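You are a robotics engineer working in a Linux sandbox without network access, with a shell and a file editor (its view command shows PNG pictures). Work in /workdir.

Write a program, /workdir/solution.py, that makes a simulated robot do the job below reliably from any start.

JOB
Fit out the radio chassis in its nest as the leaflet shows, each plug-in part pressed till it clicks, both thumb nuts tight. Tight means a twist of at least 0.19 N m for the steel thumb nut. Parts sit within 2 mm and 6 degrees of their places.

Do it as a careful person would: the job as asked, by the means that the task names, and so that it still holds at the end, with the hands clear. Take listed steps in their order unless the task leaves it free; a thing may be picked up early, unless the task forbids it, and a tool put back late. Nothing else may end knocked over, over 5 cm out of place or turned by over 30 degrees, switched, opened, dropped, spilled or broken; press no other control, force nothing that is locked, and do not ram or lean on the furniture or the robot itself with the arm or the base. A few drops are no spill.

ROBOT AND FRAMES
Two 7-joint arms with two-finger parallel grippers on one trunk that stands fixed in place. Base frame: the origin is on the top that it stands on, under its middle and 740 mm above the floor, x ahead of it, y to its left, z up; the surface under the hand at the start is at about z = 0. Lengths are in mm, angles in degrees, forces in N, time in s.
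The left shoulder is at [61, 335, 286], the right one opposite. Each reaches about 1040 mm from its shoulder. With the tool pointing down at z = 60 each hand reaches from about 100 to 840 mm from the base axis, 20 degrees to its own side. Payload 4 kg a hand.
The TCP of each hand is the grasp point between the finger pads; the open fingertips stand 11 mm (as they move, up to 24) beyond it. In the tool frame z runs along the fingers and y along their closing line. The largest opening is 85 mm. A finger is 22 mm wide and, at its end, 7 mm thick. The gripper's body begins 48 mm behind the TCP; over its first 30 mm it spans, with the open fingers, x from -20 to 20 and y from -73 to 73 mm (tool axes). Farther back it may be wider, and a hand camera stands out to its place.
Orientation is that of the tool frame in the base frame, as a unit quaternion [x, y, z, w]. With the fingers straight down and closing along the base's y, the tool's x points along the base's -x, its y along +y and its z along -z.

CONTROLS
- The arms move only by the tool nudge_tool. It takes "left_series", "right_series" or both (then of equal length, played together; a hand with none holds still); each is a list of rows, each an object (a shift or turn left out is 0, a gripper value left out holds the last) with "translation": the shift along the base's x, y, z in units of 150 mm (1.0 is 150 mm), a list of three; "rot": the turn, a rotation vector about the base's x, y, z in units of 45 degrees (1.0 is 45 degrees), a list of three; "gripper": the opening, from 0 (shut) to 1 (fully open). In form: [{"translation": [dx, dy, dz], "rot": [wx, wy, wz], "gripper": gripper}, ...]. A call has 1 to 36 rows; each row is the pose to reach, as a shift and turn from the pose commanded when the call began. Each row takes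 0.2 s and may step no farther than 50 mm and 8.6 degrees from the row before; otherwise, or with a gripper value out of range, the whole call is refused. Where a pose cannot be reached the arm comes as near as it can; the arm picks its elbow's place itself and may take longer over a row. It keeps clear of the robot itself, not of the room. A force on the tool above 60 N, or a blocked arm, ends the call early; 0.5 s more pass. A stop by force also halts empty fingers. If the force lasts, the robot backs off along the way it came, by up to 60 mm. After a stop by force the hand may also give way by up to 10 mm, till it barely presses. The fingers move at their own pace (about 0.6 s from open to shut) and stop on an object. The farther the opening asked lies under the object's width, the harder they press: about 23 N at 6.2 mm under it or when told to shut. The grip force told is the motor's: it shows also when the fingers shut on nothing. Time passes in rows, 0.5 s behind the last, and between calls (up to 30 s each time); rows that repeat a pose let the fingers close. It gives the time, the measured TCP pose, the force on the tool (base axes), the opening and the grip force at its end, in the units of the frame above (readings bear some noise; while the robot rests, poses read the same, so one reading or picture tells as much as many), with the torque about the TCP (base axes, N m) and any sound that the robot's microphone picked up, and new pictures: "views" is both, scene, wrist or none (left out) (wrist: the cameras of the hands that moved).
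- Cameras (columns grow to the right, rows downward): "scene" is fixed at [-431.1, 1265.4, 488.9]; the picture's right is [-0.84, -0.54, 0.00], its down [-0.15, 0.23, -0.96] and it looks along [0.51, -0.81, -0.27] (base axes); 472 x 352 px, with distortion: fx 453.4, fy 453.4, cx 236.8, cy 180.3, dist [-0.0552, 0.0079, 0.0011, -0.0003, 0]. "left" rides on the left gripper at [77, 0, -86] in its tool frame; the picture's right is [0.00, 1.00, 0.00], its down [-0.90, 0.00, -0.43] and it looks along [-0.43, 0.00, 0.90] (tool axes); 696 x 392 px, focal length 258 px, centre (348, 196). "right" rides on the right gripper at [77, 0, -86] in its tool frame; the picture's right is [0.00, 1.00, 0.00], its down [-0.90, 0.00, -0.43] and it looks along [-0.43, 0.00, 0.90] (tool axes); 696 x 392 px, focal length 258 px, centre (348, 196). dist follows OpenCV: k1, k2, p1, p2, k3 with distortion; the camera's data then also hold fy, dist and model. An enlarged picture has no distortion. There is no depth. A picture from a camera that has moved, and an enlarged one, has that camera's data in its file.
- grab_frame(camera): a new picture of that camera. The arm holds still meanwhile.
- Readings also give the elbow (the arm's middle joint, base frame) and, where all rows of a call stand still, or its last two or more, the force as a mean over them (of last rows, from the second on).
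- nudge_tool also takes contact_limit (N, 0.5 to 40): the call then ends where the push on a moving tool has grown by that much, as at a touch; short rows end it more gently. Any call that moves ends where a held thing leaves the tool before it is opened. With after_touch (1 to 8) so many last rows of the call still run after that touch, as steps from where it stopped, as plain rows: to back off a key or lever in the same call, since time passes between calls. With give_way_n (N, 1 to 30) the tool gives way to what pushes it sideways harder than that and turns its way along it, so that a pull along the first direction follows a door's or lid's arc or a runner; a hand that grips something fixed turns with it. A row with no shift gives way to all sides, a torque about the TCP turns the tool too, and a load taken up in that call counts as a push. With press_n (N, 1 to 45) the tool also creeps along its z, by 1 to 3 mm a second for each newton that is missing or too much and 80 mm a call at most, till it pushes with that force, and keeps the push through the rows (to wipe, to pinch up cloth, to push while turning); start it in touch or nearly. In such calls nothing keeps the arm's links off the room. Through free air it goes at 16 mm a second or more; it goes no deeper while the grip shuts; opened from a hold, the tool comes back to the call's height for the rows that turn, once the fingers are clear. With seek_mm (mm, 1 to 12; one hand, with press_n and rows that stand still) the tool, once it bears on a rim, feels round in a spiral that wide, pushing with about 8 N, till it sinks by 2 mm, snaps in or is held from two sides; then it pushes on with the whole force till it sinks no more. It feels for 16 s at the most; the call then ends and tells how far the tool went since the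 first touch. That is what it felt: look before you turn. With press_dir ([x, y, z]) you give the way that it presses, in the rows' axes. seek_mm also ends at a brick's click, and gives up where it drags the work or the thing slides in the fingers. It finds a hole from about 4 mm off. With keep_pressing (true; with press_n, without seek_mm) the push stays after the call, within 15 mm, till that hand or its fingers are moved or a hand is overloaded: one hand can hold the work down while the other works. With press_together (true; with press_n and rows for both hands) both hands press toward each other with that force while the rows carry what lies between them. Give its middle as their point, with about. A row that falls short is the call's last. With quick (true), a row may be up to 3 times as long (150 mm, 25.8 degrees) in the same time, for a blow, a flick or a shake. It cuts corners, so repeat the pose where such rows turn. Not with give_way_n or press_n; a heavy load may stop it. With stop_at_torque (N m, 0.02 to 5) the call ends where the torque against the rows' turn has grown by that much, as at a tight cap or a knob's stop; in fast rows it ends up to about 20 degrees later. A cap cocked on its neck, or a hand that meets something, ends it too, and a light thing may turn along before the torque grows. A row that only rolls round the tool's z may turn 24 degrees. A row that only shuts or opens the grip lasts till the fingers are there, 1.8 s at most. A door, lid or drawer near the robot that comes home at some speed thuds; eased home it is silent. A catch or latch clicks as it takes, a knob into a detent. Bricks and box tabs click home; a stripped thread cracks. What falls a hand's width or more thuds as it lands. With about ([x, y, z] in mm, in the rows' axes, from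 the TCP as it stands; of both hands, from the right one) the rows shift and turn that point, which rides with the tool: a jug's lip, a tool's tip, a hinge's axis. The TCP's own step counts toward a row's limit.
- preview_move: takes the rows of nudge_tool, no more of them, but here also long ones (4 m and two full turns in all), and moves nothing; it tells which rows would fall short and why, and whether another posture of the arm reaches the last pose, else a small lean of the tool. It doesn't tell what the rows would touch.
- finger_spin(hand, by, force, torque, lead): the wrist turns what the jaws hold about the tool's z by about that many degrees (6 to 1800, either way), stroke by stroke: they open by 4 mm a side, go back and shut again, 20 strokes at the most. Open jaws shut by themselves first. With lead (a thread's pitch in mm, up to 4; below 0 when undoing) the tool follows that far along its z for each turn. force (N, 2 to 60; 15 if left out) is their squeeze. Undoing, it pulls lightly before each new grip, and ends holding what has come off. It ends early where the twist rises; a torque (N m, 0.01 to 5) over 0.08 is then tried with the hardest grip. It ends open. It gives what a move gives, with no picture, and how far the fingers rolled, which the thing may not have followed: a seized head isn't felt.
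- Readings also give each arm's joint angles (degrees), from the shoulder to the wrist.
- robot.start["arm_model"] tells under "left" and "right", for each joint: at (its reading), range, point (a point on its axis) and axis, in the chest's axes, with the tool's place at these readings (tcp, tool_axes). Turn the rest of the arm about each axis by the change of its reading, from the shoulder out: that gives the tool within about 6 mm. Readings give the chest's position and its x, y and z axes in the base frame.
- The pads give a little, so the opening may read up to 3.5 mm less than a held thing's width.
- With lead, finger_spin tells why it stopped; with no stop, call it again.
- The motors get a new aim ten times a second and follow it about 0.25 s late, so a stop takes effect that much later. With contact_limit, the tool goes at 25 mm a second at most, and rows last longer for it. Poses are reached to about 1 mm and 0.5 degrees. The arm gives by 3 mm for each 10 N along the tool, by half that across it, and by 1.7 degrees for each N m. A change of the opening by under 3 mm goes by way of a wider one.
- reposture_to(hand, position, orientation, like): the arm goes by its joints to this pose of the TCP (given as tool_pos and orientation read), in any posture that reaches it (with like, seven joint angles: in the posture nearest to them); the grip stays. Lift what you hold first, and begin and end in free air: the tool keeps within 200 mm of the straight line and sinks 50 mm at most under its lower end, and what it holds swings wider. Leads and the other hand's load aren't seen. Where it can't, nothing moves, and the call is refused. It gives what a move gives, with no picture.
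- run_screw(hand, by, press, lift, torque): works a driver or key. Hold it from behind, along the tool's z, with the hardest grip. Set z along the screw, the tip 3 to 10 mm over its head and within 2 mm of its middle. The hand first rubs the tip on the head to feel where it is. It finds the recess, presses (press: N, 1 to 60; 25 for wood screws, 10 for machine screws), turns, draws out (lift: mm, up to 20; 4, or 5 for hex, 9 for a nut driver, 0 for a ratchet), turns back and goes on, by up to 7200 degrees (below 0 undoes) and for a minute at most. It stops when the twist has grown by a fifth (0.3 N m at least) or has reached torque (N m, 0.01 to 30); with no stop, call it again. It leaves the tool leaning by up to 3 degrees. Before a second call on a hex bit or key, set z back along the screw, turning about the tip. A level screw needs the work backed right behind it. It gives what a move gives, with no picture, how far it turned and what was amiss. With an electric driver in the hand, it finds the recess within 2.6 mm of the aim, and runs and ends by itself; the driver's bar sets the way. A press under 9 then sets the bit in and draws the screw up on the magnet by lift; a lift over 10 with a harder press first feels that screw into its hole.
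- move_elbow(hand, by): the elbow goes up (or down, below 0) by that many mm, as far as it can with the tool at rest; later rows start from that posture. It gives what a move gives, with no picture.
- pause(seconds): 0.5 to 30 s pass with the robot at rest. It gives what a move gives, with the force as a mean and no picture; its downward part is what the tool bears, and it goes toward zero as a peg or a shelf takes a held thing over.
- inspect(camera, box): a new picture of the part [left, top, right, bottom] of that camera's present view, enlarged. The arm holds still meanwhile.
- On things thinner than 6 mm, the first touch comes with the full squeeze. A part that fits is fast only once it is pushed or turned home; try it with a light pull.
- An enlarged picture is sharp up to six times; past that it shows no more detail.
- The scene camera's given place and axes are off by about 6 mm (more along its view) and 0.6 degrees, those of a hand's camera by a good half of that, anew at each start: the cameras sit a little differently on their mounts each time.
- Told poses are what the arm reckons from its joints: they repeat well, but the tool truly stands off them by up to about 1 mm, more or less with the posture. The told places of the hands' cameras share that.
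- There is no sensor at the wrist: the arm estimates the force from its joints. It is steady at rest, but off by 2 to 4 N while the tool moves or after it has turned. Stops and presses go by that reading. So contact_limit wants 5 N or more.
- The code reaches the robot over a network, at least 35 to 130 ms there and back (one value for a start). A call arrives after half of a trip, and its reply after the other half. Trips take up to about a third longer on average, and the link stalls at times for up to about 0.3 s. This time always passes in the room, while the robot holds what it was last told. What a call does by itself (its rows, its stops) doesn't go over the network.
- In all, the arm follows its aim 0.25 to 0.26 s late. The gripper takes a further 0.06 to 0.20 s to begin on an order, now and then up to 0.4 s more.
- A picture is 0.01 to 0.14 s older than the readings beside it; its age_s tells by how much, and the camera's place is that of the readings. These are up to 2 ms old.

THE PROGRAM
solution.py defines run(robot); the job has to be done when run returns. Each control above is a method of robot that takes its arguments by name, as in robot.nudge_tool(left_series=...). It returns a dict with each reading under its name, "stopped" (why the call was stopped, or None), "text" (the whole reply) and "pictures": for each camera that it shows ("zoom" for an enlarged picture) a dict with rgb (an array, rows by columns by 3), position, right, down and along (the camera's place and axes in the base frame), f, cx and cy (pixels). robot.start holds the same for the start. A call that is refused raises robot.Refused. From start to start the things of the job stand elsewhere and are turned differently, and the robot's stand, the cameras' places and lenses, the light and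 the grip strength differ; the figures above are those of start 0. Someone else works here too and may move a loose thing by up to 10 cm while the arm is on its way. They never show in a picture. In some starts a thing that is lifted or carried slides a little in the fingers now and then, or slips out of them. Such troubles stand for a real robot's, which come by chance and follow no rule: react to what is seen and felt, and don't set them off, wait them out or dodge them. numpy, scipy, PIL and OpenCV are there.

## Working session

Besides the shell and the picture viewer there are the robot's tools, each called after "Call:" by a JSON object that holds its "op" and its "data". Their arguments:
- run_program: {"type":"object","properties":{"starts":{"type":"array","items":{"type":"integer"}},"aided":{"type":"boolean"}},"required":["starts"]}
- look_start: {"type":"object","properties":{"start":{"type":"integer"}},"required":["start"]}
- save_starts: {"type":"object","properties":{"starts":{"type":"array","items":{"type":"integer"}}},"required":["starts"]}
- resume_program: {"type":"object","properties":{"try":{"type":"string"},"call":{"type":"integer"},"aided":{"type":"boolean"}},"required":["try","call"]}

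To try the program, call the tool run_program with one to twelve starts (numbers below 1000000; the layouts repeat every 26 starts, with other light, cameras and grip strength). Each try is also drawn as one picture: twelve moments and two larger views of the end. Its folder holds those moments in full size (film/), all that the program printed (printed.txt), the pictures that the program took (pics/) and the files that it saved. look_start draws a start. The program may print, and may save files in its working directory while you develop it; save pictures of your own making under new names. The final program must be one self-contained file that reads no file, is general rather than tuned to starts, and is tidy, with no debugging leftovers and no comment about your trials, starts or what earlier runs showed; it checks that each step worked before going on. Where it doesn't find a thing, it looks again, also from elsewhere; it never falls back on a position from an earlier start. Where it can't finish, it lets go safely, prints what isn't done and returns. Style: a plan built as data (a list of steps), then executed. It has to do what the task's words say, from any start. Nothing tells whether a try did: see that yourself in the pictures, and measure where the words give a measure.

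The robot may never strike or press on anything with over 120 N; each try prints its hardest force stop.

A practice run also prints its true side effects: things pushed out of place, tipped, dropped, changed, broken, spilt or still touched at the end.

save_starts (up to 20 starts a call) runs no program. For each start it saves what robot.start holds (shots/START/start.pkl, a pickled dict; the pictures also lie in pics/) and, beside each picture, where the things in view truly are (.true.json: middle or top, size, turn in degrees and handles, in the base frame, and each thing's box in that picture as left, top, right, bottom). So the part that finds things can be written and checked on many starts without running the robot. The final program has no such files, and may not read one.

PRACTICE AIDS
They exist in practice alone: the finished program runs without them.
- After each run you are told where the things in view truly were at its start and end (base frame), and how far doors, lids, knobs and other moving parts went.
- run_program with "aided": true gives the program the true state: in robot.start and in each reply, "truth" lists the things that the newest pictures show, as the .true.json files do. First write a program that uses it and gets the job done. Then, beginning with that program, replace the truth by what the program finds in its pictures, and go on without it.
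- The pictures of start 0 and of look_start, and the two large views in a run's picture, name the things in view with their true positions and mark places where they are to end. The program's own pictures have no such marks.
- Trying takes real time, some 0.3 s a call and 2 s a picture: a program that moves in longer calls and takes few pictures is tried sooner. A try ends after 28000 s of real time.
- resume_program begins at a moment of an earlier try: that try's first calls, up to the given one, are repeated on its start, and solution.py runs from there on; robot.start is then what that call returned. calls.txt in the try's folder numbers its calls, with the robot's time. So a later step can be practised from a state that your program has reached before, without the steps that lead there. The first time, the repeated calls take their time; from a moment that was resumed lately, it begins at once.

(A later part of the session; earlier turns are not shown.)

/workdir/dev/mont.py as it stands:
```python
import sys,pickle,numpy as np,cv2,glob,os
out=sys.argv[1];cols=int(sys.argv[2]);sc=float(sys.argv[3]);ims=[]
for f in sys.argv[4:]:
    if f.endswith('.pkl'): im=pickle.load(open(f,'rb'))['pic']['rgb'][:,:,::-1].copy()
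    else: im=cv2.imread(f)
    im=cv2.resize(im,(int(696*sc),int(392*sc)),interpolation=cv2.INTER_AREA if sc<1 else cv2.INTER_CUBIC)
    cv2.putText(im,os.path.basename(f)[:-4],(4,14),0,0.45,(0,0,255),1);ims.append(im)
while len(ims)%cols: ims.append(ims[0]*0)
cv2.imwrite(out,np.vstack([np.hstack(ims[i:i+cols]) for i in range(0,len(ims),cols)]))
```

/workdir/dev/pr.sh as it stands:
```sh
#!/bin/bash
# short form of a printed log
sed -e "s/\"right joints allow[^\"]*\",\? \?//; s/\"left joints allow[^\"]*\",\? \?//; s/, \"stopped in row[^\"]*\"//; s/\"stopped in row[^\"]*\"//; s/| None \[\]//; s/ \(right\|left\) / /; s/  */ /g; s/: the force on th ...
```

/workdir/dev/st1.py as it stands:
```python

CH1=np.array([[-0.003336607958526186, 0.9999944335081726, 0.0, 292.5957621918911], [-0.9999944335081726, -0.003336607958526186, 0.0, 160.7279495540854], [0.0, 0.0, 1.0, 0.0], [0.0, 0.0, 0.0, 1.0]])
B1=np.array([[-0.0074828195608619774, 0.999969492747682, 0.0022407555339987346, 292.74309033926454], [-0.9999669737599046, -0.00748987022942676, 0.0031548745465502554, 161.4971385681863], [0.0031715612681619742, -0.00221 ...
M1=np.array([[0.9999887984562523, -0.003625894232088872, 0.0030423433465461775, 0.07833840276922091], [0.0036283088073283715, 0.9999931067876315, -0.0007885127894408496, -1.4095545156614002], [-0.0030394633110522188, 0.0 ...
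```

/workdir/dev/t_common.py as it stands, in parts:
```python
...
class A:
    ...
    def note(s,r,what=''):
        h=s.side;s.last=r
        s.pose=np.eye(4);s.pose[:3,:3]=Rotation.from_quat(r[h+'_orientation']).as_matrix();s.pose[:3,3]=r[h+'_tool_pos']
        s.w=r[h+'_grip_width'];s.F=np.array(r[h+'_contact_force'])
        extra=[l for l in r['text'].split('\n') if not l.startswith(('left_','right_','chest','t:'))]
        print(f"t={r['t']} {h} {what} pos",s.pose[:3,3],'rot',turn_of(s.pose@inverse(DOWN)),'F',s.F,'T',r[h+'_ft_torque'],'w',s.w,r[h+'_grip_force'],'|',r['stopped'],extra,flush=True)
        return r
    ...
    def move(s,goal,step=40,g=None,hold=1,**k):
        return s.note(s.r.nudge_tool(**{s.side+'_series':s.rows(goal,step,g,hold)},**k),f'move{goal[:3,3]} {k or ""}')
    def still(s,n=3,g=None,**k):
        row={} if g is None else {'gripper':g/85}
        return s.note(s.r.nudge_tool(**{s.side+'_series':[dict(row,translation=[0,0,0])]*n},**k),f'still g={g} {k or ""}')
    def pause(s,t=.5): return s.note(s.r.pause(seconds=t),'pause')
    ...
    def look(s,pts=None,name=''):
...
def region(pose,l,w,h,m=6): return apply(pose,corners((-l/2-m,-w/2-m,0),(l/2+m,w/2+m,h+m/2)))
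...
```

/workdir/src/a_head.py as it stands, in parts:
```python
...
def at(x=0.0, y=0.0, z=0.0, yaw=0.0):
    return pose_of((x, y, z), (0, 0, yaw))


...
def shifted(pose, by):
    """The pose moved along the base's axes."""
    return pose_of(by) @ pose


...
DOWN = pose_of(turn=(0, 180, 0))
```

Call:
{"op": "resume_program", "data": {"try": "010_start1", "call": 263}}

```text
start 1: the program ran to its end; ended at 613 s after 50 calls; force stops 0; side effects: none; picture: runs/013_start1/film.png
truly, at the start (base frame, mm): green main board middle [292.0, 382.0, 24.0], turned -90.0 degrees; white spacer middle [398.0, 206.0, 16.0], turned -45.0 degrees; white spacer middle [142.0, 314.0, 16.0], turned 118.0 degrees; hold-down bridge middle [355.0, -6.0, 8.0], turned 57.0 degrees; brown power connector middle [438.0, 514.0, 12.0], turned 165.0 degrees; grey speaker connector middle [155.0, 674.0, 12.0], turned 178.0 degrees; yellow phone connector middle [316.0, 543.0, 12.0], turned -50.0 degrees; silver tuner middle [400.0, -349.0, 15.0], turned 82.0 degrees; blue wireless module middle [547.0, -40.0, 15.0], turned 112.0 degrees; black heat sink middle [526.0, -181.0, 13.0], turned 53.0 degrees; gold shield can middle [456.0, -59.0, 8.0], turned -85.0 degrees; orange relay middle [253.0, -148.0, 11.0], turned 19.0 degrees; orange relay middle [385.0, -256.0, 11.0], turned -78.0 degrees; green blade fuse middle [247.0, -86.0, 10.0], turned 30.0 degrees; steel thumb nut middle [150.0, -333.0, 9.0], turned -136.0 degrees; steel thumb nut middle [393.0, -170.0, 9.0], turned -5.0 degrees
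truly, at the end (base frame, mm): green main board middle [292.0, 160.0, 32.0], turned -90.0 degrees; white spacer middle [292.0, 88.0, 37.0], turned -45.0 degrees; white spacer middle [293.0, 232.0, 38.0], turned 26.0 degrees; hold-down bridge middle [292.0, 160.0, 61.0], turned 89.0 degrees; brown power connector middle [438.0, 514.0, 12.0], turned 165.0 degrees; grey speaker connector middle [155.0, 674.0, 12.0], turned 178.0 degrees; yellow phone connector middle [316.0, 543.0, 12.0], turned -50.0 degrees; silver tuner middle [292.0, 194.0, 37.0], turned 89.0 degrees; blue wireless module middle [292.0, 123.0, 37.0], turned 90.0 degrees; black heat sink middle [246.0, 219.0, 39.0], turned 90.0 degrees; gold shield can middle [245.0, 175.0, 30.0], turned -90.0 degrees; orange relay middle [245.0, 145.0, 33.0], turned 89.0 degrees; red blade fuse middle [184.0, 11.0, 10.0], turned 52.0 degrees; green blade fuse middle [262.0, 94.0, 31.0], turned 91.0 degrees; steel thumb nut middle [150.0, -333.0, 9.0], turned -136.0 degrees; steel thumb nut middle [292.0, 88.0, 66.0], turned 67.0 degrees
.8, 98.8, -25.5, 49.1, -129.0]
right_elbow: [106.1, -68.0, 612.0]
chest position: [0.1, 0.0, 285.7]
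chest axes: [[1.0, 0.0, 0.0], [0.0, 1.0, 0.0], [0.0, 0.0, 1.0]]
fingers rolled: 720.0
strokes: 5
      part at [0.44 0.22 4.64]
   look nut_spun tool by camera [292.07  88.38  98.03] [-0.19 -0.91 89.54] f 783.0
t=554.1 right spin pos [292.   88.   96.4] rot [-0.51 -1.27 89.51] F [ 0.1 -0.4 -0.1] T [-0.09, 0.04, 0.22] w 38.1 0.0 | None ['fingers rolled: 720.0', 'strokes: 5']
t: 554.1
left_tool_pos: [250.2, 639.7, 359.8]
left_orientation: [0.0, 1.0, 0.001, 0.001]
left_contact_force: [1.1, -2.7, 0.5]
left_mean force: [0.96, -2.55, 0.2]
left_ft_torque: [0.54, 0.04, 0.04]
left_grip_width: 85.1
left_grip_force: 0.1
left_joint angles: [-55.8, 6.8, 3.2, 89.5, -0.4, 83.6, -120.9]
left_elbow: [83.9, 373.9, 704.0]
right_tool_pos: [292.0, 88.0, 96.4]
right_orientation: [-0.704, 0.71, -0.004, 0.01]
right_contact_force: [0.1, -0.4, -0.1]
right_mean force: [0.01, -0.31, -0.05]
right_ft_torque: [-0.09, 0.04, 0.22]
right_grip_width: 38.1
right_grip_force: 0.0
right_joint angles: [81.7, 38.8, 31.7, 99.0, -25.2, 48.5, -129.5]
right_elbow: [104.9, -68.1, 612.0]
chest position: [0.1, 0.0, 285.7]
chest axes: [[1.0, 0.0, 0.0], [0.0, 1.0, 0.0], [0.0, 0.0, 1.0]]
fingers rolled: 720.0
strokes: 5
      part at [-0.31  0.57  3.24]
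   look nut_spun tool by camera [291.91  89.21  96.58] [-0.51 -1.27 89.47] f 772.8
t=612.6 right spin pos [291.7  88.1  95.1] rot [-0.13 -1.52 88.86] F [ 1.  -0.8 -0.7] T [0.09, 0.11, 0.07] w 37.7 0.0 | None ['fingers rolled: 720.0', 'strokes: 5']
t: 612.6
left_tool_pos: [250.2, 639.7, 359.8]
left_orientation: [0.0, 1.0, 0.001, 0.001]
left_contact_force: [0.6, -2.8, 0.8]
left_mean force: [0.91, -3.05, 0.45]
left_ft_torque: [0.46, -0.17, 0.03]
left_grip_width: 85.1
left_grip_force: 0.0
left_joint angles: [-55.8, 6.8, 3.3, 89.5, -0.4, 83.6, -120.9]
left_elbow: [83.9, 373.9, 704.0]
right_tool_pos: [291.7, 88.1, 95.1]
right_orientation: [-0.7, 0.714, -0.001, 0.012]
right_contact_force: [1.0, -0.8, -0.7]
right_mean force: [1.3, -1.08, -0.67]
right_ft_torque: [0.09, 0.11, 0.07]
right_grip_width: 37.7
right_grip_force: 0.0
right_joint angles: [81.3, 38.7, 31.2, 99.4, -25.4, 47.8, -129.8]
right_elbow: [105.9, -69.0, 612.0]
chest position: [0.1, 0.0, 285.7]
chest axes: [[1.0, 0.0, 0.0], [0.0, 1.0, 0.0], [0.0, 0.0, 1.0]]
fingers rolled: 720.0
strokes: 5
      part at [-0.66  0.22  1.94]
   look nut_spun tool by camera [291.93  89.38  95.41] [-0.14 -1.51 88.92] f 764.1
```

```bash
cd /workdir; dev/pr.sh runs/013_start1/printed.txt | grep -v "look\|jump\|^left\|^chest\|^right_" | sed -e 's/t=[0-9.]* //' | cut -c1-330
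```

```text
start pos [292. 87.8 176.9] rot [ 0.13 -0.25 -89.84] F [ 0. 0.5 -0.6] T [0.04, 0.11, 0.12] w 21.8 0.0 
lean [-0.37 0. -0.93]
go[177.21 314. 108.16] pos [177.5 313.7 108.2] rot [ -34.55 0.18 -176.54] F [-0.2 -3. 0.1] T [0.6, -0.04, 0.08] w 25.9 0.1 
part [142.91 315.5 0. ] 179.99999626554902 0.9872434918014348
go[158.5 314.7 59.86] pos [158.4 315. 60. ] rot [ -34.55 0.18 -176.54] F [-2.6 -1.8 -0.3] T [0.44, -0.3, 0.08] w 25.9 0.0 
go[151.75 314.7 43.17] {'contact_limit': 8} pos [151.9 314.5 43. ] rot [ -34.55 0.18 -176.54] F [ 0.4 -1. 0.5] T [0.14, 0.26, -0.03] w 25.9 0.0 
still g=0 pos [152. 314.5 43. ] rot [ -34.55 0.18 -176.54] F [ 0.7 -0.8 0.1] T [0.1, 0.28, -0.01] w 13.3 22.6 
part [142.97 315.38 0. ] 179.9999978988989 0.9453771163143018 in tool [ 7.73 0.03 43.06]
go[200.45 314.7 163.71] pos [200.8 314. 164.3] rot [ -34.34 0.18 -176.58] F [ 0.6 -0.3 -0.5] T [0.11, 0.01, -0.03] w 13.3 22.6 
go[292.52 223. 114.75] pos [292.9 222.9 114.5] rot [ 17.14 -17.53 88.78] F [ 3.3 1.3 -0.4] T [-0.15, 0.41, 0.09] w 13.3 22.7 
part in tool [ 7.72 0.08 43.04] [ 0.08 -0.12 0. ] 0.9418038693607272
 part at [-0.2 0.14 50.23]
go[292.52 223. 100.35] {'contact_limit': 6} pos [292.2 222.9 100.5] rot [ 17.14 -17.4 88.79] F [0.4 0.1 0.6] T [-0.16, 0.0, 0.07] w 13.3 23.0 
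 part at [-0.05 0.39 36.16]
go[292.52 223. 61.35] {'contact_limit': 6} pos [292.5 223. 65. ] rot [ 17.27 -17.52 88.77] F [-1.1 -2.4 4.6] T [0.0, -0.18, 0.12] w 13.3 22.9 
 part at [0.17 0.09 0.69]
still g=22 pos [292.6 222.8 65. ] rot [ 17.14 -17.4 88.79] F [ 0.4 -0.9 -0.5] T [0.11, -0.09, 0.11] w 22.6 0.1 
go[292.52 223. 171.35] pos [292.8 222.7 171.7] rot [ 17.14 -17.4 88.79] F [ 0.7 -0.5 -2.4] T [0.33, -0.04, -0.05] w 22.6 0.1 
go[355.4 -5.5 101. ] pos [355.2 -5.7 101. ] rot [ 0.28 0.14 -123.38] F [-2.1 -1.6 -1.2] T [0.22, -0.02, -0.21] w 24.1 0.0 
part [355.3 -5.15 -0. ] -123.17332611497875 0.8925419084906338
go[355.15 -5.95 48.92] pos [354.8 -6.3 48.9] rot [ 0.14 0.28 -123.38] F [-2.5 -2.2 -0.8] T [0.34, -0.23, -0.21] w 24.1 0.1 
go[355.15 -5.95 30.92] {'contact_limit': 8} pos [355. -5.9 31.2] rot [ 0.14 0.28 -123.38] F [0.2 1.3 0.8] T [-0.18, 0.0, 0.08] w 24.1 0.0 
still g=0 pos [355. -5.9 31.3] rot [ 0.28 0.14 -123.38] F [0.6 1.6 0.1] T [-0.2, 0.07, 0.04] w 11.8 22.9 
part [355.01 -5.43 -0. ] -123.1948320001078 0.8691676795440593 in tool [-0.64 0.25 31.5 ]
go[355.15 -5.95 160.92] pos [355.3 -6.1 161. ] rot [ 0.14 0.28 -123.38] F [ 0.3 0.7 -1. ] T [-0.22, 0.07, 0.17] w 11.8 23.2 
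go[292.2 160.36 103.43] pos [292.5 160.4 103. ] rot [ 0.13 0.38 -90.49] F [ 0.6 1.9 -0.6] T [-0.31, 0.03, 0.03] w 11.8 23.5 
part in tool [-0.6 0.29 31.83] [-0.15 -0.02 -0. ] 0.8196582921411252
 part at [ 0.17 0.44 18.95]
go[292.2 160.36 81.03] {'contact_limit': 6} pos [292.3 160.5 84.4] rot [ 0.13 0.38 -90.49] F [ 0.7 -0.2 1.3] T [0.09, 0.16, 0.08] w 11.8 22.9 | stopped in row 16 (right hand) TOUCH []
 part at [-0.11 0.01 0.37]
still g=22 pos [292.3 160.5 84.3] rot [ 0.13 0.38 -90.49] F [ 0.7 -0.2 0.6] T [0.14, 0.17, 0.11] w 22.6 0.1 
go[292.2 160.36 174.4 ] pos [292.5 160.8 175.1] rot [ 0.13 0.25 -90.49] F [ 0.6 0.7 -1.3] T [-0.13, 0.21, -0.14] w 22.6 0.0 
go[ 393. -169. 105.63] pos [ 392. -169. 105.4] rot [ 0. -0.16 -154.82] F [ 0.2 -1.1 1. ] T [0.24, 0.31, 0.07] w 37.4 0.1 
part [ 393.06 -168.83 -0. ] -154.99999999990467 0.7848052855475964
go[ 392.91 -169.63 53.55] pos [ 392.9 -170.3 53.3] rot [ 0.16 -0.16 -154.93] F [-0.5 -1. 1.2] T [0.09, 0.23, 0.05] w 37.4 0.0 
go[ 392.91 -169.63 35.55] {'contact_limit': 8} pos [ 393.1 -170.1 35.7] rot [ 0.16 -0.16 -154.93] F [-0.8 -0.3 -0.6] T [0.02, -0.27, 0.2] w 37.4 0.0 
still g=0 pos [ 393.1 -170.2 35.6] rot [ 0.16 -0.16 -154.93] F [-0.2 -0.4 -0.5] T [0.05, -0.18, 0.21] w 24.8 22.7 
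part [ 392.97 -169.03 -0. ] -154.99999999971985 0.7920151688437571 in tool [ 0.06 -0.07 35.65]
go[ 392.91 -169.63 165.55] pos [ 392.7 -169.8 166.1] rot [ 0.16 -0.16 -154.93] F [ 1.4 -0.6 -1.7] T [0.23, 0.07, -0.02] w 24.8 23.0 
go[292.23 87.75 107.57] pos [291.7 87.1 107.6] rot [ 0.25 0.13 -90.16] F [ 0.9 1.6 -1.2] T [-0.08, -0.14, -0.1] w 24.8 23.1 
part in tool [-0.19 -0.07 36.1 ] [ 0.03 0.33 -0. ] 0.8915460693359227
 part at [ 0.52 -0.4 14.34]
go[292.23 87.75 90.17] {'contact_limit': 6} pos [292.2 87.9 99.8] rot [ 0.13 0.13 -90.16] F [ 0.6 -0.2 0.2] T [-0.09, 0.05, 0.2] w 24.8 22.8 | stopped in row 13 (right hand) TOUCH []
 part at [-0.13 -0.07 6.63]
spin pos [292. 87.3 97.8] rot [-0.13 -0.76 89.51] F [-0.6 0. -1.4] T [-0.15, -0.33, 0.0] w 38.1 0.1 | None ['fingers rolled: 720.0', 'strokes: 5']
t: 495.5
fingers rolled: 720.0
strokes: 5
 part at [0.44 0.22 4.64]
spin pos [292. 88. 96.4] rot [-0.51 -1.27 89.51] F [ 0.1 -0.4 -0.1] T [-0.09, 0.04, 0.22] w 38.1 0.0 | None ['fingers rolled: 720.0', 'strokes: 5']
t: 554.1
fingers rolled: 720.0
strokes: 5
 part at [-0.31 0.57 3.24]
spin pos [291.7 88.1 95.1] rot [-0.13 -1.52 88.86] F [ 1. -0.8 -0.7] T [0.09, 0.11, 0.07] w 37.7 0.0 | None ['fingers rolled: 720.0', 'strokes: 5']
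t: 612.6
fingers rolled: 720.0
strokes: 5
 part at [-0.66 0.22 1.94]
```

```bash
cd /workdir; cat > dev/t5.py <<'E'
def run(robot):
    R=A(robot,'right');R.mount=M1;ch,b=CH1,B1
    S=ch@at(72,0,57.6)
    R.move(at(292.2,87.8,57.6+17-5+23.6,90)@DOWN)
    for i in range(2):
        r=R.note(robot.finger_spin(hand='right',by=540,force=15,torque=.26,lead=1.0),'spin');print({k:v for k,v in r.items() if not k.startswith(('left','right','chest','text'))})
        R.look(region(S,25,25,27,15),'nut_spun')
    R.still(4,g=0)
    r=R.note(robot.nudge_tool(right_series=[{'rot':[0,0,-i*1.5/45]} for i in range(1,14)],stop_at_torque=.2),'twist')
    R.still(3,g=36)
    R.move(shifted(R.pose,(0,0,70)));R.look(region(S,25,25,27,15),'nut_spun')
E
cat src/a_head.py src/b_shape.py src/c_fit.py dev/t_common.py dev/st1.py dev/t5.py > solution.py; python -c "import solution"; tail -3 runs/013_start1/calls.txt
```

```text
311 554.2 s inspect
312 612.6 s finger_spin
313 612.7 s inspect
```

Call:
{"op": "resume_program", "data": {"try": "013_start1", "call": 312, "aided": true}}

```text
start 1: the program ran to its end; ended at 669 s after 10 calls; force stops 0; side effects: none; picture: runs/014_start1/film.png
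truly, at the start (base frame, mm): green main board middle [292.0, 382.0, 24.0], turned -90.0 degrees; white spacer middle [398.0, 206.0, 16.0], turned -45.0 degrees; white spacer middle [142.0, 314.0, 16.0], turned 118.0 degrees; hold-down bridge middle [355.0, -6.0, 8.0], turned 57.0 degrees; brown power connector middle [438.0, 514.0, 12.0], turned 165.0 degrees; grey speaker connector middle [155.0, 674.0, 12.0], turned 178.0 degrees; yellow phone connector middle [316.0, 543.0, 12.0], turned -50.0 degrees; silver tuner middle [400.0, -349.0, 15.0], turned 82.0 degrees; blue wireless module middle [547.0, -40.0, 15.0], turned 112.0 degrees; black heat sink middle [526.0, -181.0, 13.0], turned 53.0 degrees; gold shield can middle [456.0, -59.0, 8.0], turned -85.0 degrees; orange relay middle [253.0, -148.0, 11.0], turned 19.0 degrees; orange relay middle [385.0, -256.0, 11.0], turned -78.0 degrees; green blade fuse middle [247.0, -86.0, 10.0], turned 30.0 degrees; steel thumb nut middle [150.0, -333.0, 9.0], turned -136.0 degrees; steel thumb nut middle [393.0, -170.0, 9.0], turned -5.0 degrees
truly, at the end (base frame, mm): green main board middle [292.0, 160.0, 32.0], turned -90.0 degrees; white spacer middle [292.0, 88.0, 37.0], turned -45.0 degrees; white spacer middle [293.0, 232.0, 38.0], turned 26.0 degrees; hold-down bridge middle [292.0, 160.0, 61.0], turned 89.0 degrees; brown power connector middle [438.0, 514.0, 12.0], turned 165.0 degrees; grey speaker connector middle [155.0, 674.0, 12.0], turned 178.0 degrees; yellow phone connector middle [316.0, 543.0, 12.0], turned -50.0 degrees; silver tuner middle [292.0, 194.0, 37.0], turned 89.0 degrees; blue wireless module middle [292.0, 123.0, 37.0], turned 90.0 degrees; black heat sink middle [246.0,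 219.0, 38.0], turned 90.0 degrees; gold shield can middle [245.0, 175.0, 30.0], turned -90.0 degrees; orange relay middle [245.0, 145.0, 33.0], turned 89.0 degrees; orange relay middle [385.0, -256.0, 11.0], turned -78.0 degrees; red blade fuse middle [184.0, 11.0, 10.0], turned 52.0 degrees; green blade fuse middle [262.0, 94.0, 31.0], turned 91.0 degrees; steel thumb nut middle [150.0, -333.0, 9.0], turned -136.0 degrees
 {'name': 'silver tuner', 'centre': [292.0, 194.0, 37.0], 'size': [42.0, 13.0, 30.0], 'yaw': 89.0, 'tilt': 0, 'foot_top_z': [22.0, 52.0]}, {'name': 'blue wireless module', 'centre': [292.0, 123.0, 37.0], 'size': [28.0, 13.0, 30.0], 'yaw': 90.0, 'tilt': 0, 'foot_top_z': [22.0, 52.0]}, {'name': 'black heat sink', 'centre': [246.0, 219.0, 38.0], 'size': [40.0, 20.0, 26.0], 'yaw': 90.0, 'tilt': 11, 'foot_top_z': [22.0, 55.0]}, {'name': 'gold shield can', 'centre': [245.0, 175.0, 30.0], 'size': [26.0, 22.0, 16.0], 'yaw': -90.0, 'tilt': 0, 'foot_top_z': [22.0, 38.0]}, {'name': 'orange relay', 'centre': [245.0, 145.0, 33.0], 'size': [15.0, 15.0, 22.0], 'yaw': 89.0, 'tilt': 0, 'foot_top_z': [22.0, 44.0]}, {'name': 'red blade fuse', 'centre': [184.0, 11.0, 10.0], 'size': [19.0, 5.0, 19.0], 'yaw': 52.0, 'tilt': 0, 'foot_top_z': [0.0, 19.0]}, {'name': 'green blade fuse', 'centre': [262.0, 94.0, 31.0], 'size': [19.0, 5.0, 19.0], 'yaw': 91.0, 'tilt': 1, 'foot_top_z': [21.0, 41.0]}, {'name': 'steel thumb nut', 'centre': [150.0, -333.0, 9.0], 'size': [25.0, 25.0, 17.0], 'yaw': -136.0, 'tilt': 0, 'foot_top_z': [0.0, 17.0]}, {'name': 'steel thumb nut', 'centre': [292.0, 88.0, 66.0], 'size': [25.0, 25.0, 17.0], 'yaw': 32.0, 'tilt': 0, 'foot_top_z': [58.0, 75.0]}], 'pictures': {}}
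   look nut_spun tool by camera [292.83  88.15  93.15] [  0.18  -0.12 -47.55] f 587.6
t=665.3 right still g=0  pos [292.6  87.4  93.1] rot [  0.12  -0.12 -47.54] F [ 1.8  3.  -1.1] T [-0.54, -0.02, 0.05] w 24.4 22.7 | None ["right joints allow a turn about the tool's z of: [300.0, -160.0]"]
t=666.3 right twist pos [292.4  87.5  93.1] rot [  0.    -0.12 -48.01] F [-0.2 -1.3  1.3] T [0.39, 0.03, 0.06] w 24.4 22.7 | stopped in row 2 (right hand): the torque grew by the amount asked; the commanded pose is now the measured one ["right joints allow a turn about the tool's z of: [300.0, -160.0]", 'stopped in row 2 (right hand): the torque grew by the amount asked; the commanded pose is now the measured one']
t=667.8 right still g=36  pos [292.4  87.5  93.1] rot [  0.12  -0.24 -47.9 ] F [-0.4 -2.3  1.3] T [0.41, 0.05, 0.14] w 35.5 0.0 | None ["right joints allow a turn about the tool's z of: [300.0, -160.0]"]
t=669.0 right move[292.4  87.5 163.1]  pos [292.3  87.5 163.5] rot [  0.24  -0.12 -47.9 ] F [ 0.5 -2.2  0.5] T [0.41, 0.1, 0.06] w 35.5 0.0 | None ["right joints allow a turn about the tool's z of: [300.0, -160.0]"]
   look nut_spun tool by camera [292.48  88.44 163.83] [  0.29  -0.15 -47.92] f 877.6
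```

```bash
cd /workdir; dev/pr.sh runs/014_start1/printed.txt | sed -e "s/'truth'.*//" | cut -c1-600; python dev/mont.py pics/m.png 4 0.58 runs/013_start1/r0*.pkl runs/014_start1/r0*.pkl
```

```text
t=612.6 start pos [291.9 88.3 95.3] rot [-0.13 -1.52 88.86] F [ 1. -0.8 -0.7] T [0.09, 0.11, 0.07] w 37.7 0.2 | None ['fingers rolled: 720.0', 'strokes: 5']
t=613.6 move[292.2 87.8 93.2] pos [292.9 87.6 93. ] rot [ 0.13 0.25 89.92] F [0.4 0.1 0.3] T [-0.18, 0.0, 0.04] w 37.7 0.0 
t=650.3 spin pos [292.6 87.6 93. ] rot [ 0.12 -0.12 -16.8 ] F [ 3.1 2.1 -1.5] T [-0.24, -0.01, 0.24] w 37.7 0.0 | the twist at the wrist rose to the torque asked for ['fingers rolled: 93.0', 'strokes: 4', 'stopped: the twist at the wrist rose to the torque asked for']
{'stopped': 'the twist at the wrist rose to the torque asked for', 't': 650.3, 'fingers rolled': 93.0, 'strokes': 4, 
 look nut_spun tool by camera [293.02 88.57 93.18] [ 0.18 -0.16 -16.73] f 644.6
t=663.4 spin pos [292.6 87.3 93.1] rot [ 0. -0.12 -47.65] F [ 1.3 2.5 -1. ] T [-0.5, -0.08, 0.03] w 37.7 0.1 | the twist at the wrist rose to the torque asked for ['fingers rolled: 22.0', 'strokes: 2', 'stopped: the twist at the wrist rose to the torque asked for']
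{'stopped': 'the twist at the wrist rose to the torque asked for', 't': 663.4, 'fingers rolled': 22.0, 'strokes': 2, 
 look nut_spun tool by camera [292.83 88.15 93.15] [ 0.18 -0.12 -47.55] f 587.6
t=665.3 still g=0 pos [292.6 87.4 93.1] rot [ 0.12 -0.12 -47.54] F [ 1.8 3. -1.1] T [-0.54, -0.02, 0.05] w 24.4 22.7 
t=666.3 twist pos [292.4 87.5 93.1] rot [ 0. -0.12 -48.01] F [-0.2 -1.3 1.3] T [0.39, 0.03, 0.06] w 24.4 22.7 | stopped in row 2 (right hand): the torque grew by the amount asked; the commanded pose is now the measured one ['stopped in row 2 (right hand): the torque grew by the amount asked; the commanded pose is now the measured one']
t=667.8 still g=36 pos [292.4 87.5 93.1] rot [ 0.12 -0.24 -47.9 ] F [-0.4 -2.3 1.3] T [0.41, 0.05, 0.14] w 35.5 0.0 
t=669.0 move[292.4 87.5 163.1] pos [292.3 87.5 163.5] rot [ 0.24 -0.12 -47.9 ] F [ 0.5 -2.2 0.5] T [0.41, 0.1, 0.06] w 35.5 0.0 
 look nut_spun tool by camera [292.48 88.44 163.83] [ 0.29 -0.15 -47.92] f 877.6
```

View /workdir/pics/m.png

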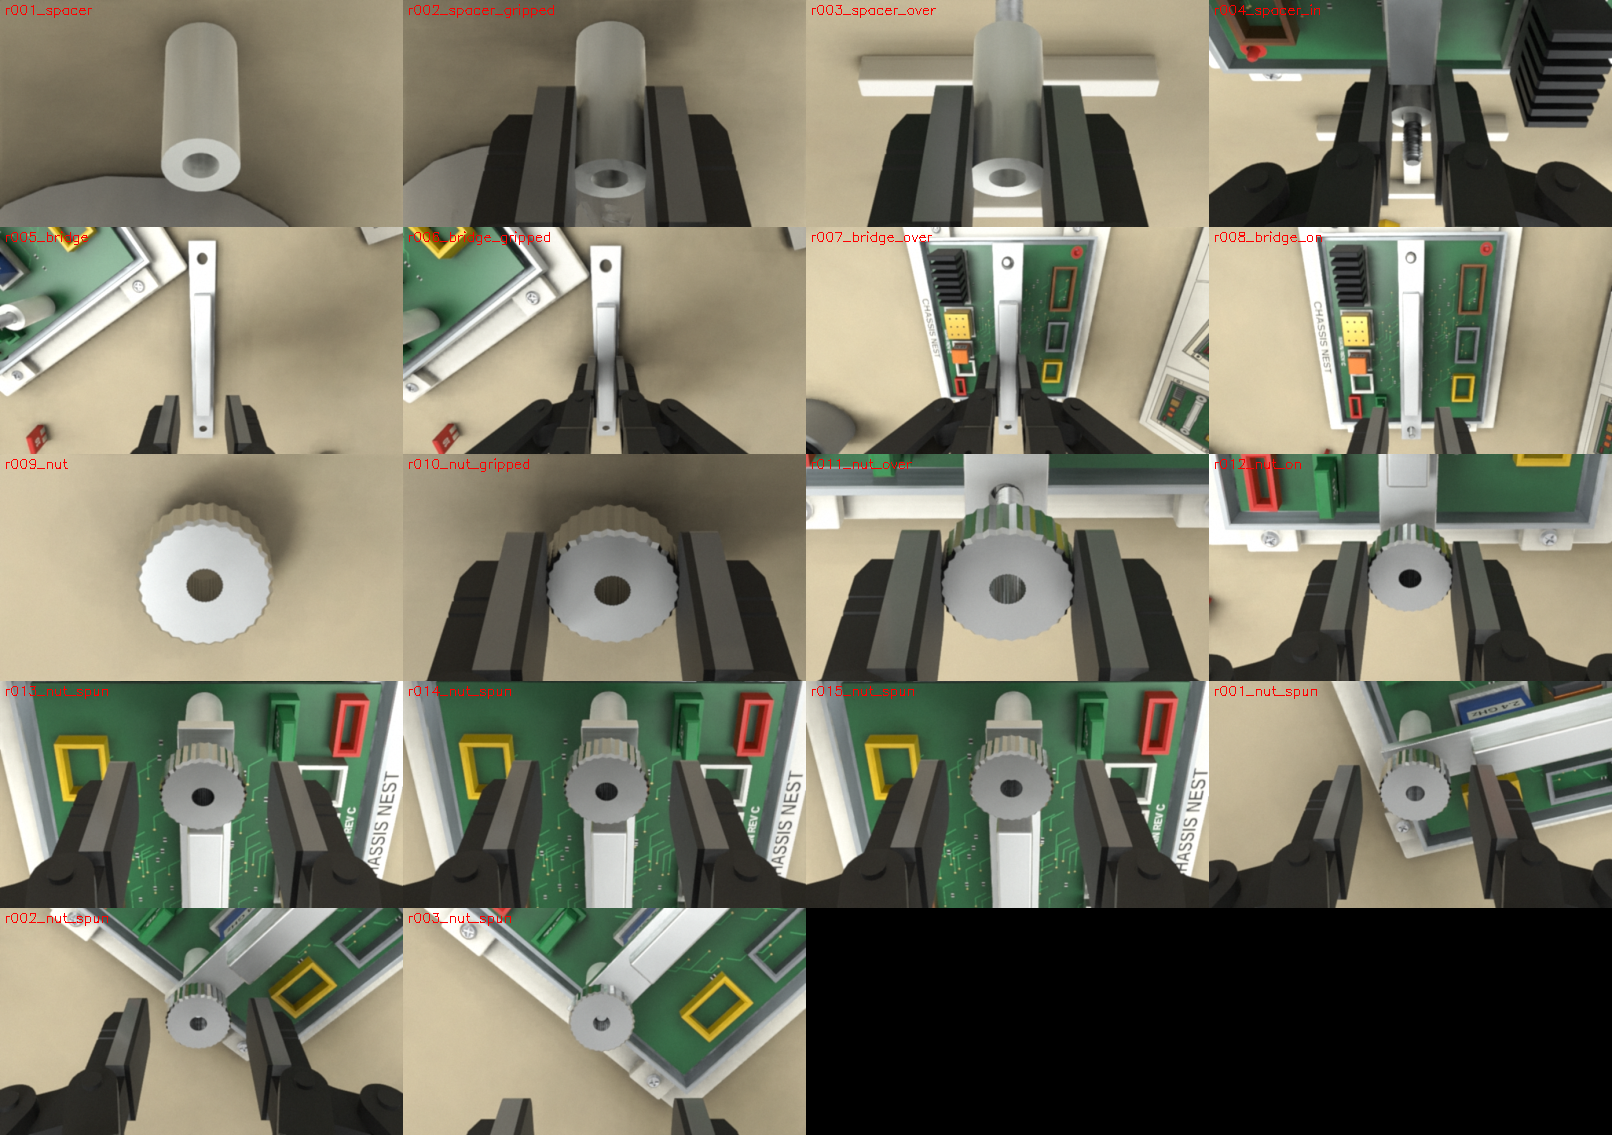

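```bash
cd /workdir; cat > dev/t5.py <<'E'
def run(robot):
    R=A(robot,'right');R.mount=M1;ch,b=CH1,B1
    S=ch@at(72,0,57.6)
    def T(n=3): return np.round([robot.pause(seconds=.5)['right_ft_torque'][2] for i in range(n)],2)
    def roll(a,**k):
        r=robot.nudge_tool(right_series=[{'rot':[0,0,a/45]}]*2,**k);return r
    def nut():
        t=robot.grab_frame(camera='right')['truth'];t=t['things'] if isinstance(t,dict) else t
        return [(x['centre'][2],x['yaw']) for x in t if 'nut' in x['name'] and x['centre'][2]>30]
    R.move(at(292.2,87.8,57.6+17-5+23.6,90)@DOWN)
    print('nut',nut())
    for k in range(2):
        roll(-5);print('free',T());roll(-5);print('free',T())
        R.still(4,g=0);print('shut',T())
        for i in range(16):
            r=roll(-3 if i<12 else -8);print(i,r['right_ft_torque'][2],T(2),r['right_orientation'],r['right_grip_width'])
        print('nut',nut())
        R.still(3,g=36);print('open',T())
        for i in range(3): roll(23)
        print('back',T())
    R.move(shifted(R.pose,(0,0,70)))
E
cat src/a_head.py src/b_shape.py src/c_fit.py dev/t_common.py dev/st1.py dev/t5.py > solution.py; python -c "import solution"
```

```text
(no output)
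```

Call:
{"op": "resume_program", "data": {"try": "013_start1", "call": 312, "aided": true}}

```text
start 1: the program ran to its end; ended at 770 s after 145 calls; force stops 0; side effects: none; picture: runs/015_start1/film.png
truly, at the start (base frame, mm): green main board middle [292.0, 382.0, 24.0], turned -90.0 degrees; white spacer middle [398.0, 206.0, 16.0], turned -45.0 degrees; white spacer middle [142.0, 314.0, 16.0], turned 118.0 degrees; hold-down bridge middle [355.0, -6.0, 8.0], turned 57.0 degrees; brown power connector middle [438.0, 514.0, 12.0], turned 165.0 degrees; grey speaker connector middle [155.0, 674.0, 12.0], turned 178.0 degrees; yellow phone connector middle [316.0, 543.0, 12.0], turned -50.0 degrees; silver tuner middle [400.0, -349.0, 15.0], turned 82.0 degrees; blue wireless module middle [547.0, -40.0, 15.0], turned 112.0 degrees; black heat sink middle [526.0, -181.0, 13.0], turned 53.0 degrees; gold shield can middle [456.0, -59.0, 8.0], turned -85.0 degrees; orange relay middle [253.0, -148.0, 11.0], turned 19.0 degrees; orange relay middle [385.0, -256.0, 11.0], turned -78.0 degrees; green blade fuse middle [247.0, -86.0, 10.0], turned 30.0 degrees; steel thumb nut middle [150.0, -333.0, 9.0], turned -136.0 degrees; steel thumb nut middle [393.0, -170.0, 9.0], turned -5.0 degrees
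truly, at the end (base frame, mm): green main board middle [292.0, 160.0, 32.0], turned -90.0 degrees; white spacer middle [292.0, 88.0, 37.0], turned -45.0 degrees; white spacer middle [293.0, 232.0, 38.0], turned 26.0 degrees; hold-down bridge middle [292.0, 160.0, 61.0], turned 89.0 degrees; brown power connector middle [438.0, 514.0, 12.0], turned 165.0 degrees; grey speaker connector middle [155.0, 674.0, 12.0], turned 178.0 degrees; yellow phone connector middle [316.0, 543.0, 12.0], turned -50.0 degrees; silver tuner middle [292.0, 194.0, 37.0], turned 89.0 degrees; blue wireless module middle [292.0, 123.0, 37.0], turned 90.0 degrees; black heat sink middle [246.0, 219.0, 38.0], turned 90.0 degrees; gold shield can middle [245.0, 175.0, 30.0], turned -90.0 degrees; orange relay middle [245.0, 145.0, 33.0], turned 89.0 degrees; red blade fuse middle [184.0, 11.0, 10.0], turned 52.0 degrees; green blade fuse middle [262.0, 94.0, 31.0], turned 91.0 degrees; steel thumb nut middle [150.0, -333.0, 9.0], turned -136.0 degrees; steel thumb nut middle [292.0, 88.0, 66.0], turned 30.0 degrees
.21 [0.2 0.2] [-0.539, 0.843, 0.002, 0.0] 24.4
5 0.19 [0.14 0.13] [-0.517, 0.856, 0.002, 0.0] 24.4
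6 0.18 [0.15 0.17] [-0.495, 0.869, 0.002, 0.0] 24.4
7 0.26 [0.26 0.29] [-0.472, 0.882, 0.002, 0.0] 24.4
8 0.46 [0.34 0.33] [-0.447, 0.894, 0.002, 0.0] 24.4
9 0.41 [0.31 0.29] [-0.425, 0.905, 0.002, 0.0] 24.4
10 0.4 [0.22 0.19] [-0.402, 0.916, 0.002, 0.0] 24.4
11 0.31 [0.35 0.31] [-0.379, 0.926, 0.002, 0.0] 24.4
12 0.41 [0.33 0.38] [-0.311, 0.951, 0.003, 0.0] 24.8
13 0.21 [0.17 0.14] [-0.243, 0.97, 0.003, -0.001] 24.8
14 0.09 [0.06 0.07] [-0.174, 0.985, 0.002, 0.0] 24.4
15 0.21 [0.12 0.12] [-0.105, 0.994, 0.001, 0.0] 24.8
nut [(66.0, 33.0)]
t=681.3 right still g=36  pos [291.9  87.6  92.5] rot [ 0.11  0.   12.05] F [ 4.6  2.4 -1.9] T [-0.29, 0.22, 0.05] w 36.6 0.2 | None ["right joints allow a turn about the tool's z of: [0.0, -360.0]"]
open [0.06 0.08 0.12]
back [0.13 0.16 0.18]
free [0.12 0.1  0.1 ]
free [0.2  0.24 0.23]
t=701.8 right still g=0  pos [292.5  88.   92.7] rot [ 0.37  0.12 71.04] F [-0.8 -0.4 -1. ] T [0.03, 0.01, 0.28] w 24.8 22.5 | None ["right joints allow a turn about the tool's z of: [60.0, -360.0]"]
shut [0.27 0.25 0.21]
0 0.32 [0.31 0.3 ] [-0.563, 0.827, 0.003, -0.001] 24.8
1 0.31 [0.33 0.23] [-0.539, 0.842, 0.003, -0.001] 24.8
2 0.33 [0.31 0.28] [-0.517, 0.856, 0.003, -0.001] 24.8
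3 0.23 [0.15 0.17] [-0.492, 0.87, 0.003, -0.001] 24.8
4 0.24 [0.16 0.21] [-0.47, 0.883, 0.003, -0.001] 24.8
5 0.28 [0.28 0.32] [-0.448, 0.894, 0.003, -0.001] 24.8
6 0.28 [0.15 0.18] [-0.422, 0.907, 0.004, -0.001] 24.4
7 0.21 [0.24 0.24] [-0.401, 0.916, 0.004, 0.0] 24.1
8 0.37 [0.25 0.17] [-0.377, 0.926, 0.004, 0.0] 24.4
9 0.29 [0.26 0.26] [-0.353, 0.936, 0.004, 0.0] 24.4
10 0.36 [0.27 0.24] [-0.331, 0.944, 0.005, 0.001] 24.8
11 0.17 [0.15 0.13] [-0.303, 0.953, 0.004, 0.001] 24.8
12 0.09 [0.08 0.08] [-0.234, 0.972, 0.004, 0.004] 24.8
13 0.02 [-0.04 -0.04] [-0.164, 0.986, 0.002, -0.001] 24.4
14 0.24 [0.26 0.22] [-0.099, 0.995, 0.003, -0.001] 24.4
15 0.21 [0.22 0.19] [-0.072, 0.997, 0.002, -0.001] 24.8
nut [(66.0, 30.0)]
t=758.6 right still g=36  pos [291.6  87.6  92.4] rot [0.23 0.11 8.14] F [ 3.7  0.9 -0.5] T [-0.1, -0.04, 0.07] w 35.5 0.1 | None ["right joints allow a turn about the tool's z of: [0.0, -360.0]"]
open [0.08 0.09 0.09]
back [0.22 0.2  0.22]
t=769.9 right move[291.6  87.6 162.4]  pos [292.8  87.7 162.8] rot [ 0.25  0.   77.02] F [1.1 0.4 0.3] T [-0.08, 0.19, 0.12] w 35.5 0.0 | None ["right joints allow a turn about the tool's z of: [60.0, -360.0]"]
```

```bash
cd /workdir; dev/pr.sh runs/015_start1/printed.txt | head -30| cut -c1-200
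```

```text
t=612.6 start pos [291.9 88.3 95.3] rot [-0.13 -1.52 88.86] F [ 1. -0.8 -0.7] T [0.09, 0.11, 0.07] w 37.7 0.2 | None ['fingers rolled: 720.0', 'strokes: 5']
t=613.6 move[292.2 87.8 93.2] pos [292.9 87.6 93. ] rot [ 0.13 0.25 89.92] F [0.4 0.1 0.3] T [-0.18, 0.0, 0.04] w 37.7 0.0 
nut [(66.0, 67.0)]
free [0.18 0.2 0.18]
free [0.11 0.1 0.12]
t=624.3 still g=0 pos [292.3 87.6 92.9] rot [ 0.25 0.12 80.1 ] F [-0.3 -0.7 -1.2] T [0.03, 0.16, 0.11] w 24.4 22.7 
shut [0.13 0.1 0.11]
0 0.12 [0.11 0.11] [-0.622, 0.783, 0.003, -0.001] 24.4
1 0.13 [0.13 0.14] [-0.603, 0.798, 0.003, -0.001] 24.4
2 0.29 [0.26 0.26] [-0.581, 0.814, 0.003, -0.001] 24.4
3 0.25 [0.23 0.22] [-0.559, 0.829, 0.003, -0.001] 24.4
4 0.21 [0.2 0.2] [-0.539, 0.843, 0.002, 0.0] 24.4
5 0.19 [0.14 0.13] [-0.517, 0.856, 0.002, 0.0] 24.4
6 0.18 [0.15 0.17] [-0.495, 0.869, 0.002, 0.0] 24.4
7 0.26 [0.26 0.29] [-0.472, 0.882, 0.002, 0.0] 24.4
8 0.46 [0.34 0.33] [-0.447, 0.894, 0.002, 0.0] 24.4
9 0.41 [0.31 0.29] [-0.425, 0.905, 0.002, 0.0] 24.4
10 0.4 [0.22 0.19] [-0.402, 0.916, 0.002, 0.0] 24.4
11 0.31 [0.35 0.31] [-0.379, 0.926, 0.002, 0.0] 24.4
12 0.41 [0.33 0.38] [-0.311, 0.951, 0.003, 0.0] 24.8
13 0.21 [0.17 0.14] [-0.243, 0.97, 0.003, -0.001] 24.8
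14 0.09 [0.06 0.07] [-0.174, 0.985, 0.002, 0.0] 24.4
15 0.21 [0.12 0.12] [-0.105, 0.994, 0.001, 0.0] 24.8
nut [(66.0, 33.0)]
t=681.3 still g=36 pos [291.9 87.6 92.5] rot [ 0.11 0. 12.05] F [ 4.6 2.4 -1.9] T [-0.29, 0.22, 0.05] w 36.6 0.2 
open [0.06 0.08 0.12]
back [0.13 0.16 0.18]
free [0.12 0.1 0.1 ]
free [0.2 0.24 0.23]
t=701.8 still g=0 pos [292.5 88. 92.7] rot [ 0.37 0.12 71.04] F [-0.8 -0.4 -1. ] T [0.03, 0.01, 0.28] w 24.8 22.5 
```

```bash
cd /workdir; cat > dev/t5.py <<'E'
def run(robot):
    R=A(robot,'right');R.mount=M1;ch,b=CH1,B1
    def nut():
        t=robot.grab_frame(camera='right')['truth'];t=t['things'] if isinstance(t,dict) else t
        return [(x['centre'][2],x['yaw']) for x in t if 'nut' in x['name'] and x['centre'][2]>30]
    R.move(at(292.2,87.8,57.6+17-5+23.6,90)@DOWN)
    print('nut',nut())
    for tq in(.06,.1,.14,.19,.23,.26,.3,.35,.45,.6):
        r=robot.finger_spin(hand='right',by=120,force=23,torque=tq,lead=1.0)
        print(tq,r['t'],r['stopped'],r['fingers rolled'],r['strokes'],r['right_tool_pos'],r['right_joint angles'][6],[l for l in r['text'].split('\n') if 'heard' in l],nut())
    R.move(shifted(R.pose,(0,0,70)))
E
cat src/a_head.py src/b_shape.py src/c_fit.py dev/t_common.py dev/st1.py dev/t5.py > solution.py; python -c "import solution"
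```

```text
(no output)
```

Call:
{"op": "resume_program", "data": {"try": "013_start1", "call": 312, "aided": true}}

```text
start 1: the program ran to its end; ended at 807 s after 23 calls; force stops 0; side effects: none; picture: runs/016_start1/film.png
truly, at the start (base frame, mm): green main board middle [292.0, 382.0, 24.0], turned -90.0 degrees; white spacer middle [398.0, 206.0, 16.0], turned -45.0 degrees; white spacer middle [142.0, 314.0, 16.0], turned 118.0 degrees; hold-down bridge middle [355.0, -6.0, 8.0], turned 57.0 degrees; brown power connector middle [438.0, 514.0, 12.0], turned 165.0 degrees; grey speaker connector middle [155.0, 674.0, 12.0], turned 178.0 degrees; yellow phone connector middle [316.0, 543.0, 12.0], turned -50.0 degrees; silver tuner middle [400.0, -349.0, 15.0], turned 82.0 degrees; blue wireless module middle [547.0, -40.0, 15.0], turned 112.0 degrees; black heat sink middle [526.0, -181.0, 13.0], turned 53.0 degrees; gold shield can middle [456.0, -59.0, 8.0], turned -85.0 degrees; orange relay middle [253.0, -148.0, 11.0], turned 19.0 degrees; orange relay middle [385.0, -256.0, 11.0], turned -78.0 degrees; green blade fuse middle [247.0, -86.0, 10.0], turned 30.0 degrees; steel thumb nut middle [150.0, -333.0, 9.0], turned -136.0 degrees; steel thumb nut middle [393.0, -170.0, 9.0], turned -5.0 degrees
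truly, at the end (base frame, mm): green main board middle [292.0, 160.0, 32.0], turned -90.0 degrees; white spacer middle [292.0, 88.0, 37.0], turned -45.0 degrees; white spacer middle [293.0, 232.0, 38.0], turned 26.0 degrees; hold-down bridge middle [292.0, 160.0, 61.0], turned 89.0 degrees; brown power connector middle [438.0, 514.0, 12.0], turned 165.0 degrees; grey speaker connector middle [155.0, 674.0, 12.0], turned 178.0 degrees; yellow phone connector middle [316.0, 543.0, 12.0], turned -50.0 degrees; silver tuner middle [292.0, 194.0, 37.0], turned 89.0 degrees; blue wireless module middle [292.0, 123.0, 37.0], turned 90.0 degrees; black heat sink middle [246.0, 219.0, 38.0], turned 90.0 degrees; gold shield can middle [245.0, 175.0, 30.0], turned -90.0 degrees; orange relay middle [245.0, 145.0, 33.0], turned 89.0 degrees; red blade fuse middle [184.0, 11.0, 10.0], turned 52.0 degrees; green blade fuse middle [262.0, 94.0, 31.0], turned 91.0 degrees; steel thumb nut middle [150.0, -333.0, 9.0], turned -136.0 degrees; steel thumb nut middle [292.0, 88.0, 66.0], turned 27.0 degrees
t=612.6 right start pos [291.9  88.3  95.3] rot [-0.13 -1.52 88.86] F [ 1.  -0.8 -0.7] T [0.09, 0.11, 0.07] w 37.7 0.2 | None ['fingers rolled: 720.0', 'strokes: 5']
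t=613.6 right move[292.2  87.8  93.2]  pos [292.9  87.6  93. ] rot [ 0.13  0.25 89.92] F [0.4 0.1 0.3] T [-0.18, 0.0, 0.04] w 37.7 0.0 | None ["right joints allow a turn about the tool's z of: [80.0, -360.0]"]
nut [(66.0, 67.0)]
0.06 625.3 the twist at the wrist rose to the torque asked for 2.0 2 [292.4, 87.7, 93.1] -133.2 [] [(66.0, 62.0)]
0.1 637.5 the twist at the wrist rose to the torque asked for 2.0 2 [292.4, 87.7, 93.0] -145.9 [] [(66.0, 53.0)]
0.14 649.0 the twist at the wrist rose to the torque asked for 2.0 2 [292.5, 88.0, 92.9] -151.6 [] [(66.0, 47.0)]
0.19 660.9 the twist at the wrist rose to the torque asked for 2.0 2 [292.6, 87.9, 92.9] -160.8 [] [(66.0, 37.0)]
0.23 679.3 the twist at the wrist rose to the torque asked for 2.0 2 [291.8, 88.2, 92.5] -115.7 [] [(66.0, 34.0)]
0.26 712.0 None 120.0 5 [291.9, 87.7, 92.4] -170.5 [] [(66.0, 31.0)]
0.3 735.5 None 120.0 2 [292.2, 87.8, 93.7] -170.6 [] [(66.0, 30.0)]
0.35 758.5 None 120.0 2 [291.9, 87.3, 94.1] -170.0 [] [(66.0, 29.0)]
0.45 782.9 None 120.0 2 [292.7, 88.1, 94.4] -169.9 [] [(66.0, 28.0)]
0.6 805.2 None 120.0 2 [292.9, 88.3, 94.1] -169.6 [] [(66.0, 27.0)]
t=806.5 right move[292.9  87.6 163. ]  pos [293.2  88.2 164.8] rot [ 0.35 -0.47 42.45] F [ 3.   1.  -1.4] T [-0.07, 0.18, 0.07] w 37.7 0.1 | None ["right joints allow a turn about the tool's z of: [30.0, -360.0]"]
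```

```bash
cd /workdir; cat > dev/t5.py <<'E'
def run(robot):
    R=A(robot,'right');R.mount=M1;ch,b=CH1,B1
    def nut():
        t=robot.grab_frame(camera='right')['truth'];t=t['things'] if isinstance(t,dict) else t
        return [(x['centre'][2],x['yaw']) for x in t if 'nut' in x['name'] and x['centre'][2]>30]
    import io,contextlib
    def quiet(f,*a,**k):
        with contextlib.redirect_stdout(io.StringIO()): return f(*a,**k)
    P=lambda depth,yaw:at(292.2,87.8,57.6+17-depth+23.6,yaw)@DOWN
    def roll(a,step,**k):
        n=int(np.ceil(abs(a)/step))
        return quiet(R.note,robot.nudge_tool(right_series=[{'rot':[0,0,a*i/n/45]} for i in range(1,n+1)],**k))
    quiet(R.move,P(-30,90));quiet(R.jump,P(-30,-50))
    def stroke(depth,a,step,**k):
        quiet(R.move,P(depth,-90-a/2),g=32);quiet(R.still,3,g=0);T0=R.last['right_ft_torque'][2]
        r=roll(a,step,**k);T1=R.last['right_ft_torque'][2];w=R.w;g=R.last['right_grip_force'];quiet(R.still,2,g=32)
        print('  depth',depth,'a',a,'step',step,k,'T',T0,T1,R.last['right_ft_torque'][2],'w',w,g,r['stopped'],nut(),flush=True)
    for depth,step in((5,4),(9.5,4),(9.5,20),(7,10),(3.5,4)):
        for i in range(3): stroke(depth,-80,step)
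        stroke(9.5,35,4)
    quiet(R.move,shifted(R.pose,(0,0,70)))
E
cat src/a_head.py src/b_shape.py src/c_fit.py dev/t_common.py dev/st1.py dev/t5.py > solution.py; python -c "import solution"
```

```text
(no output)
```

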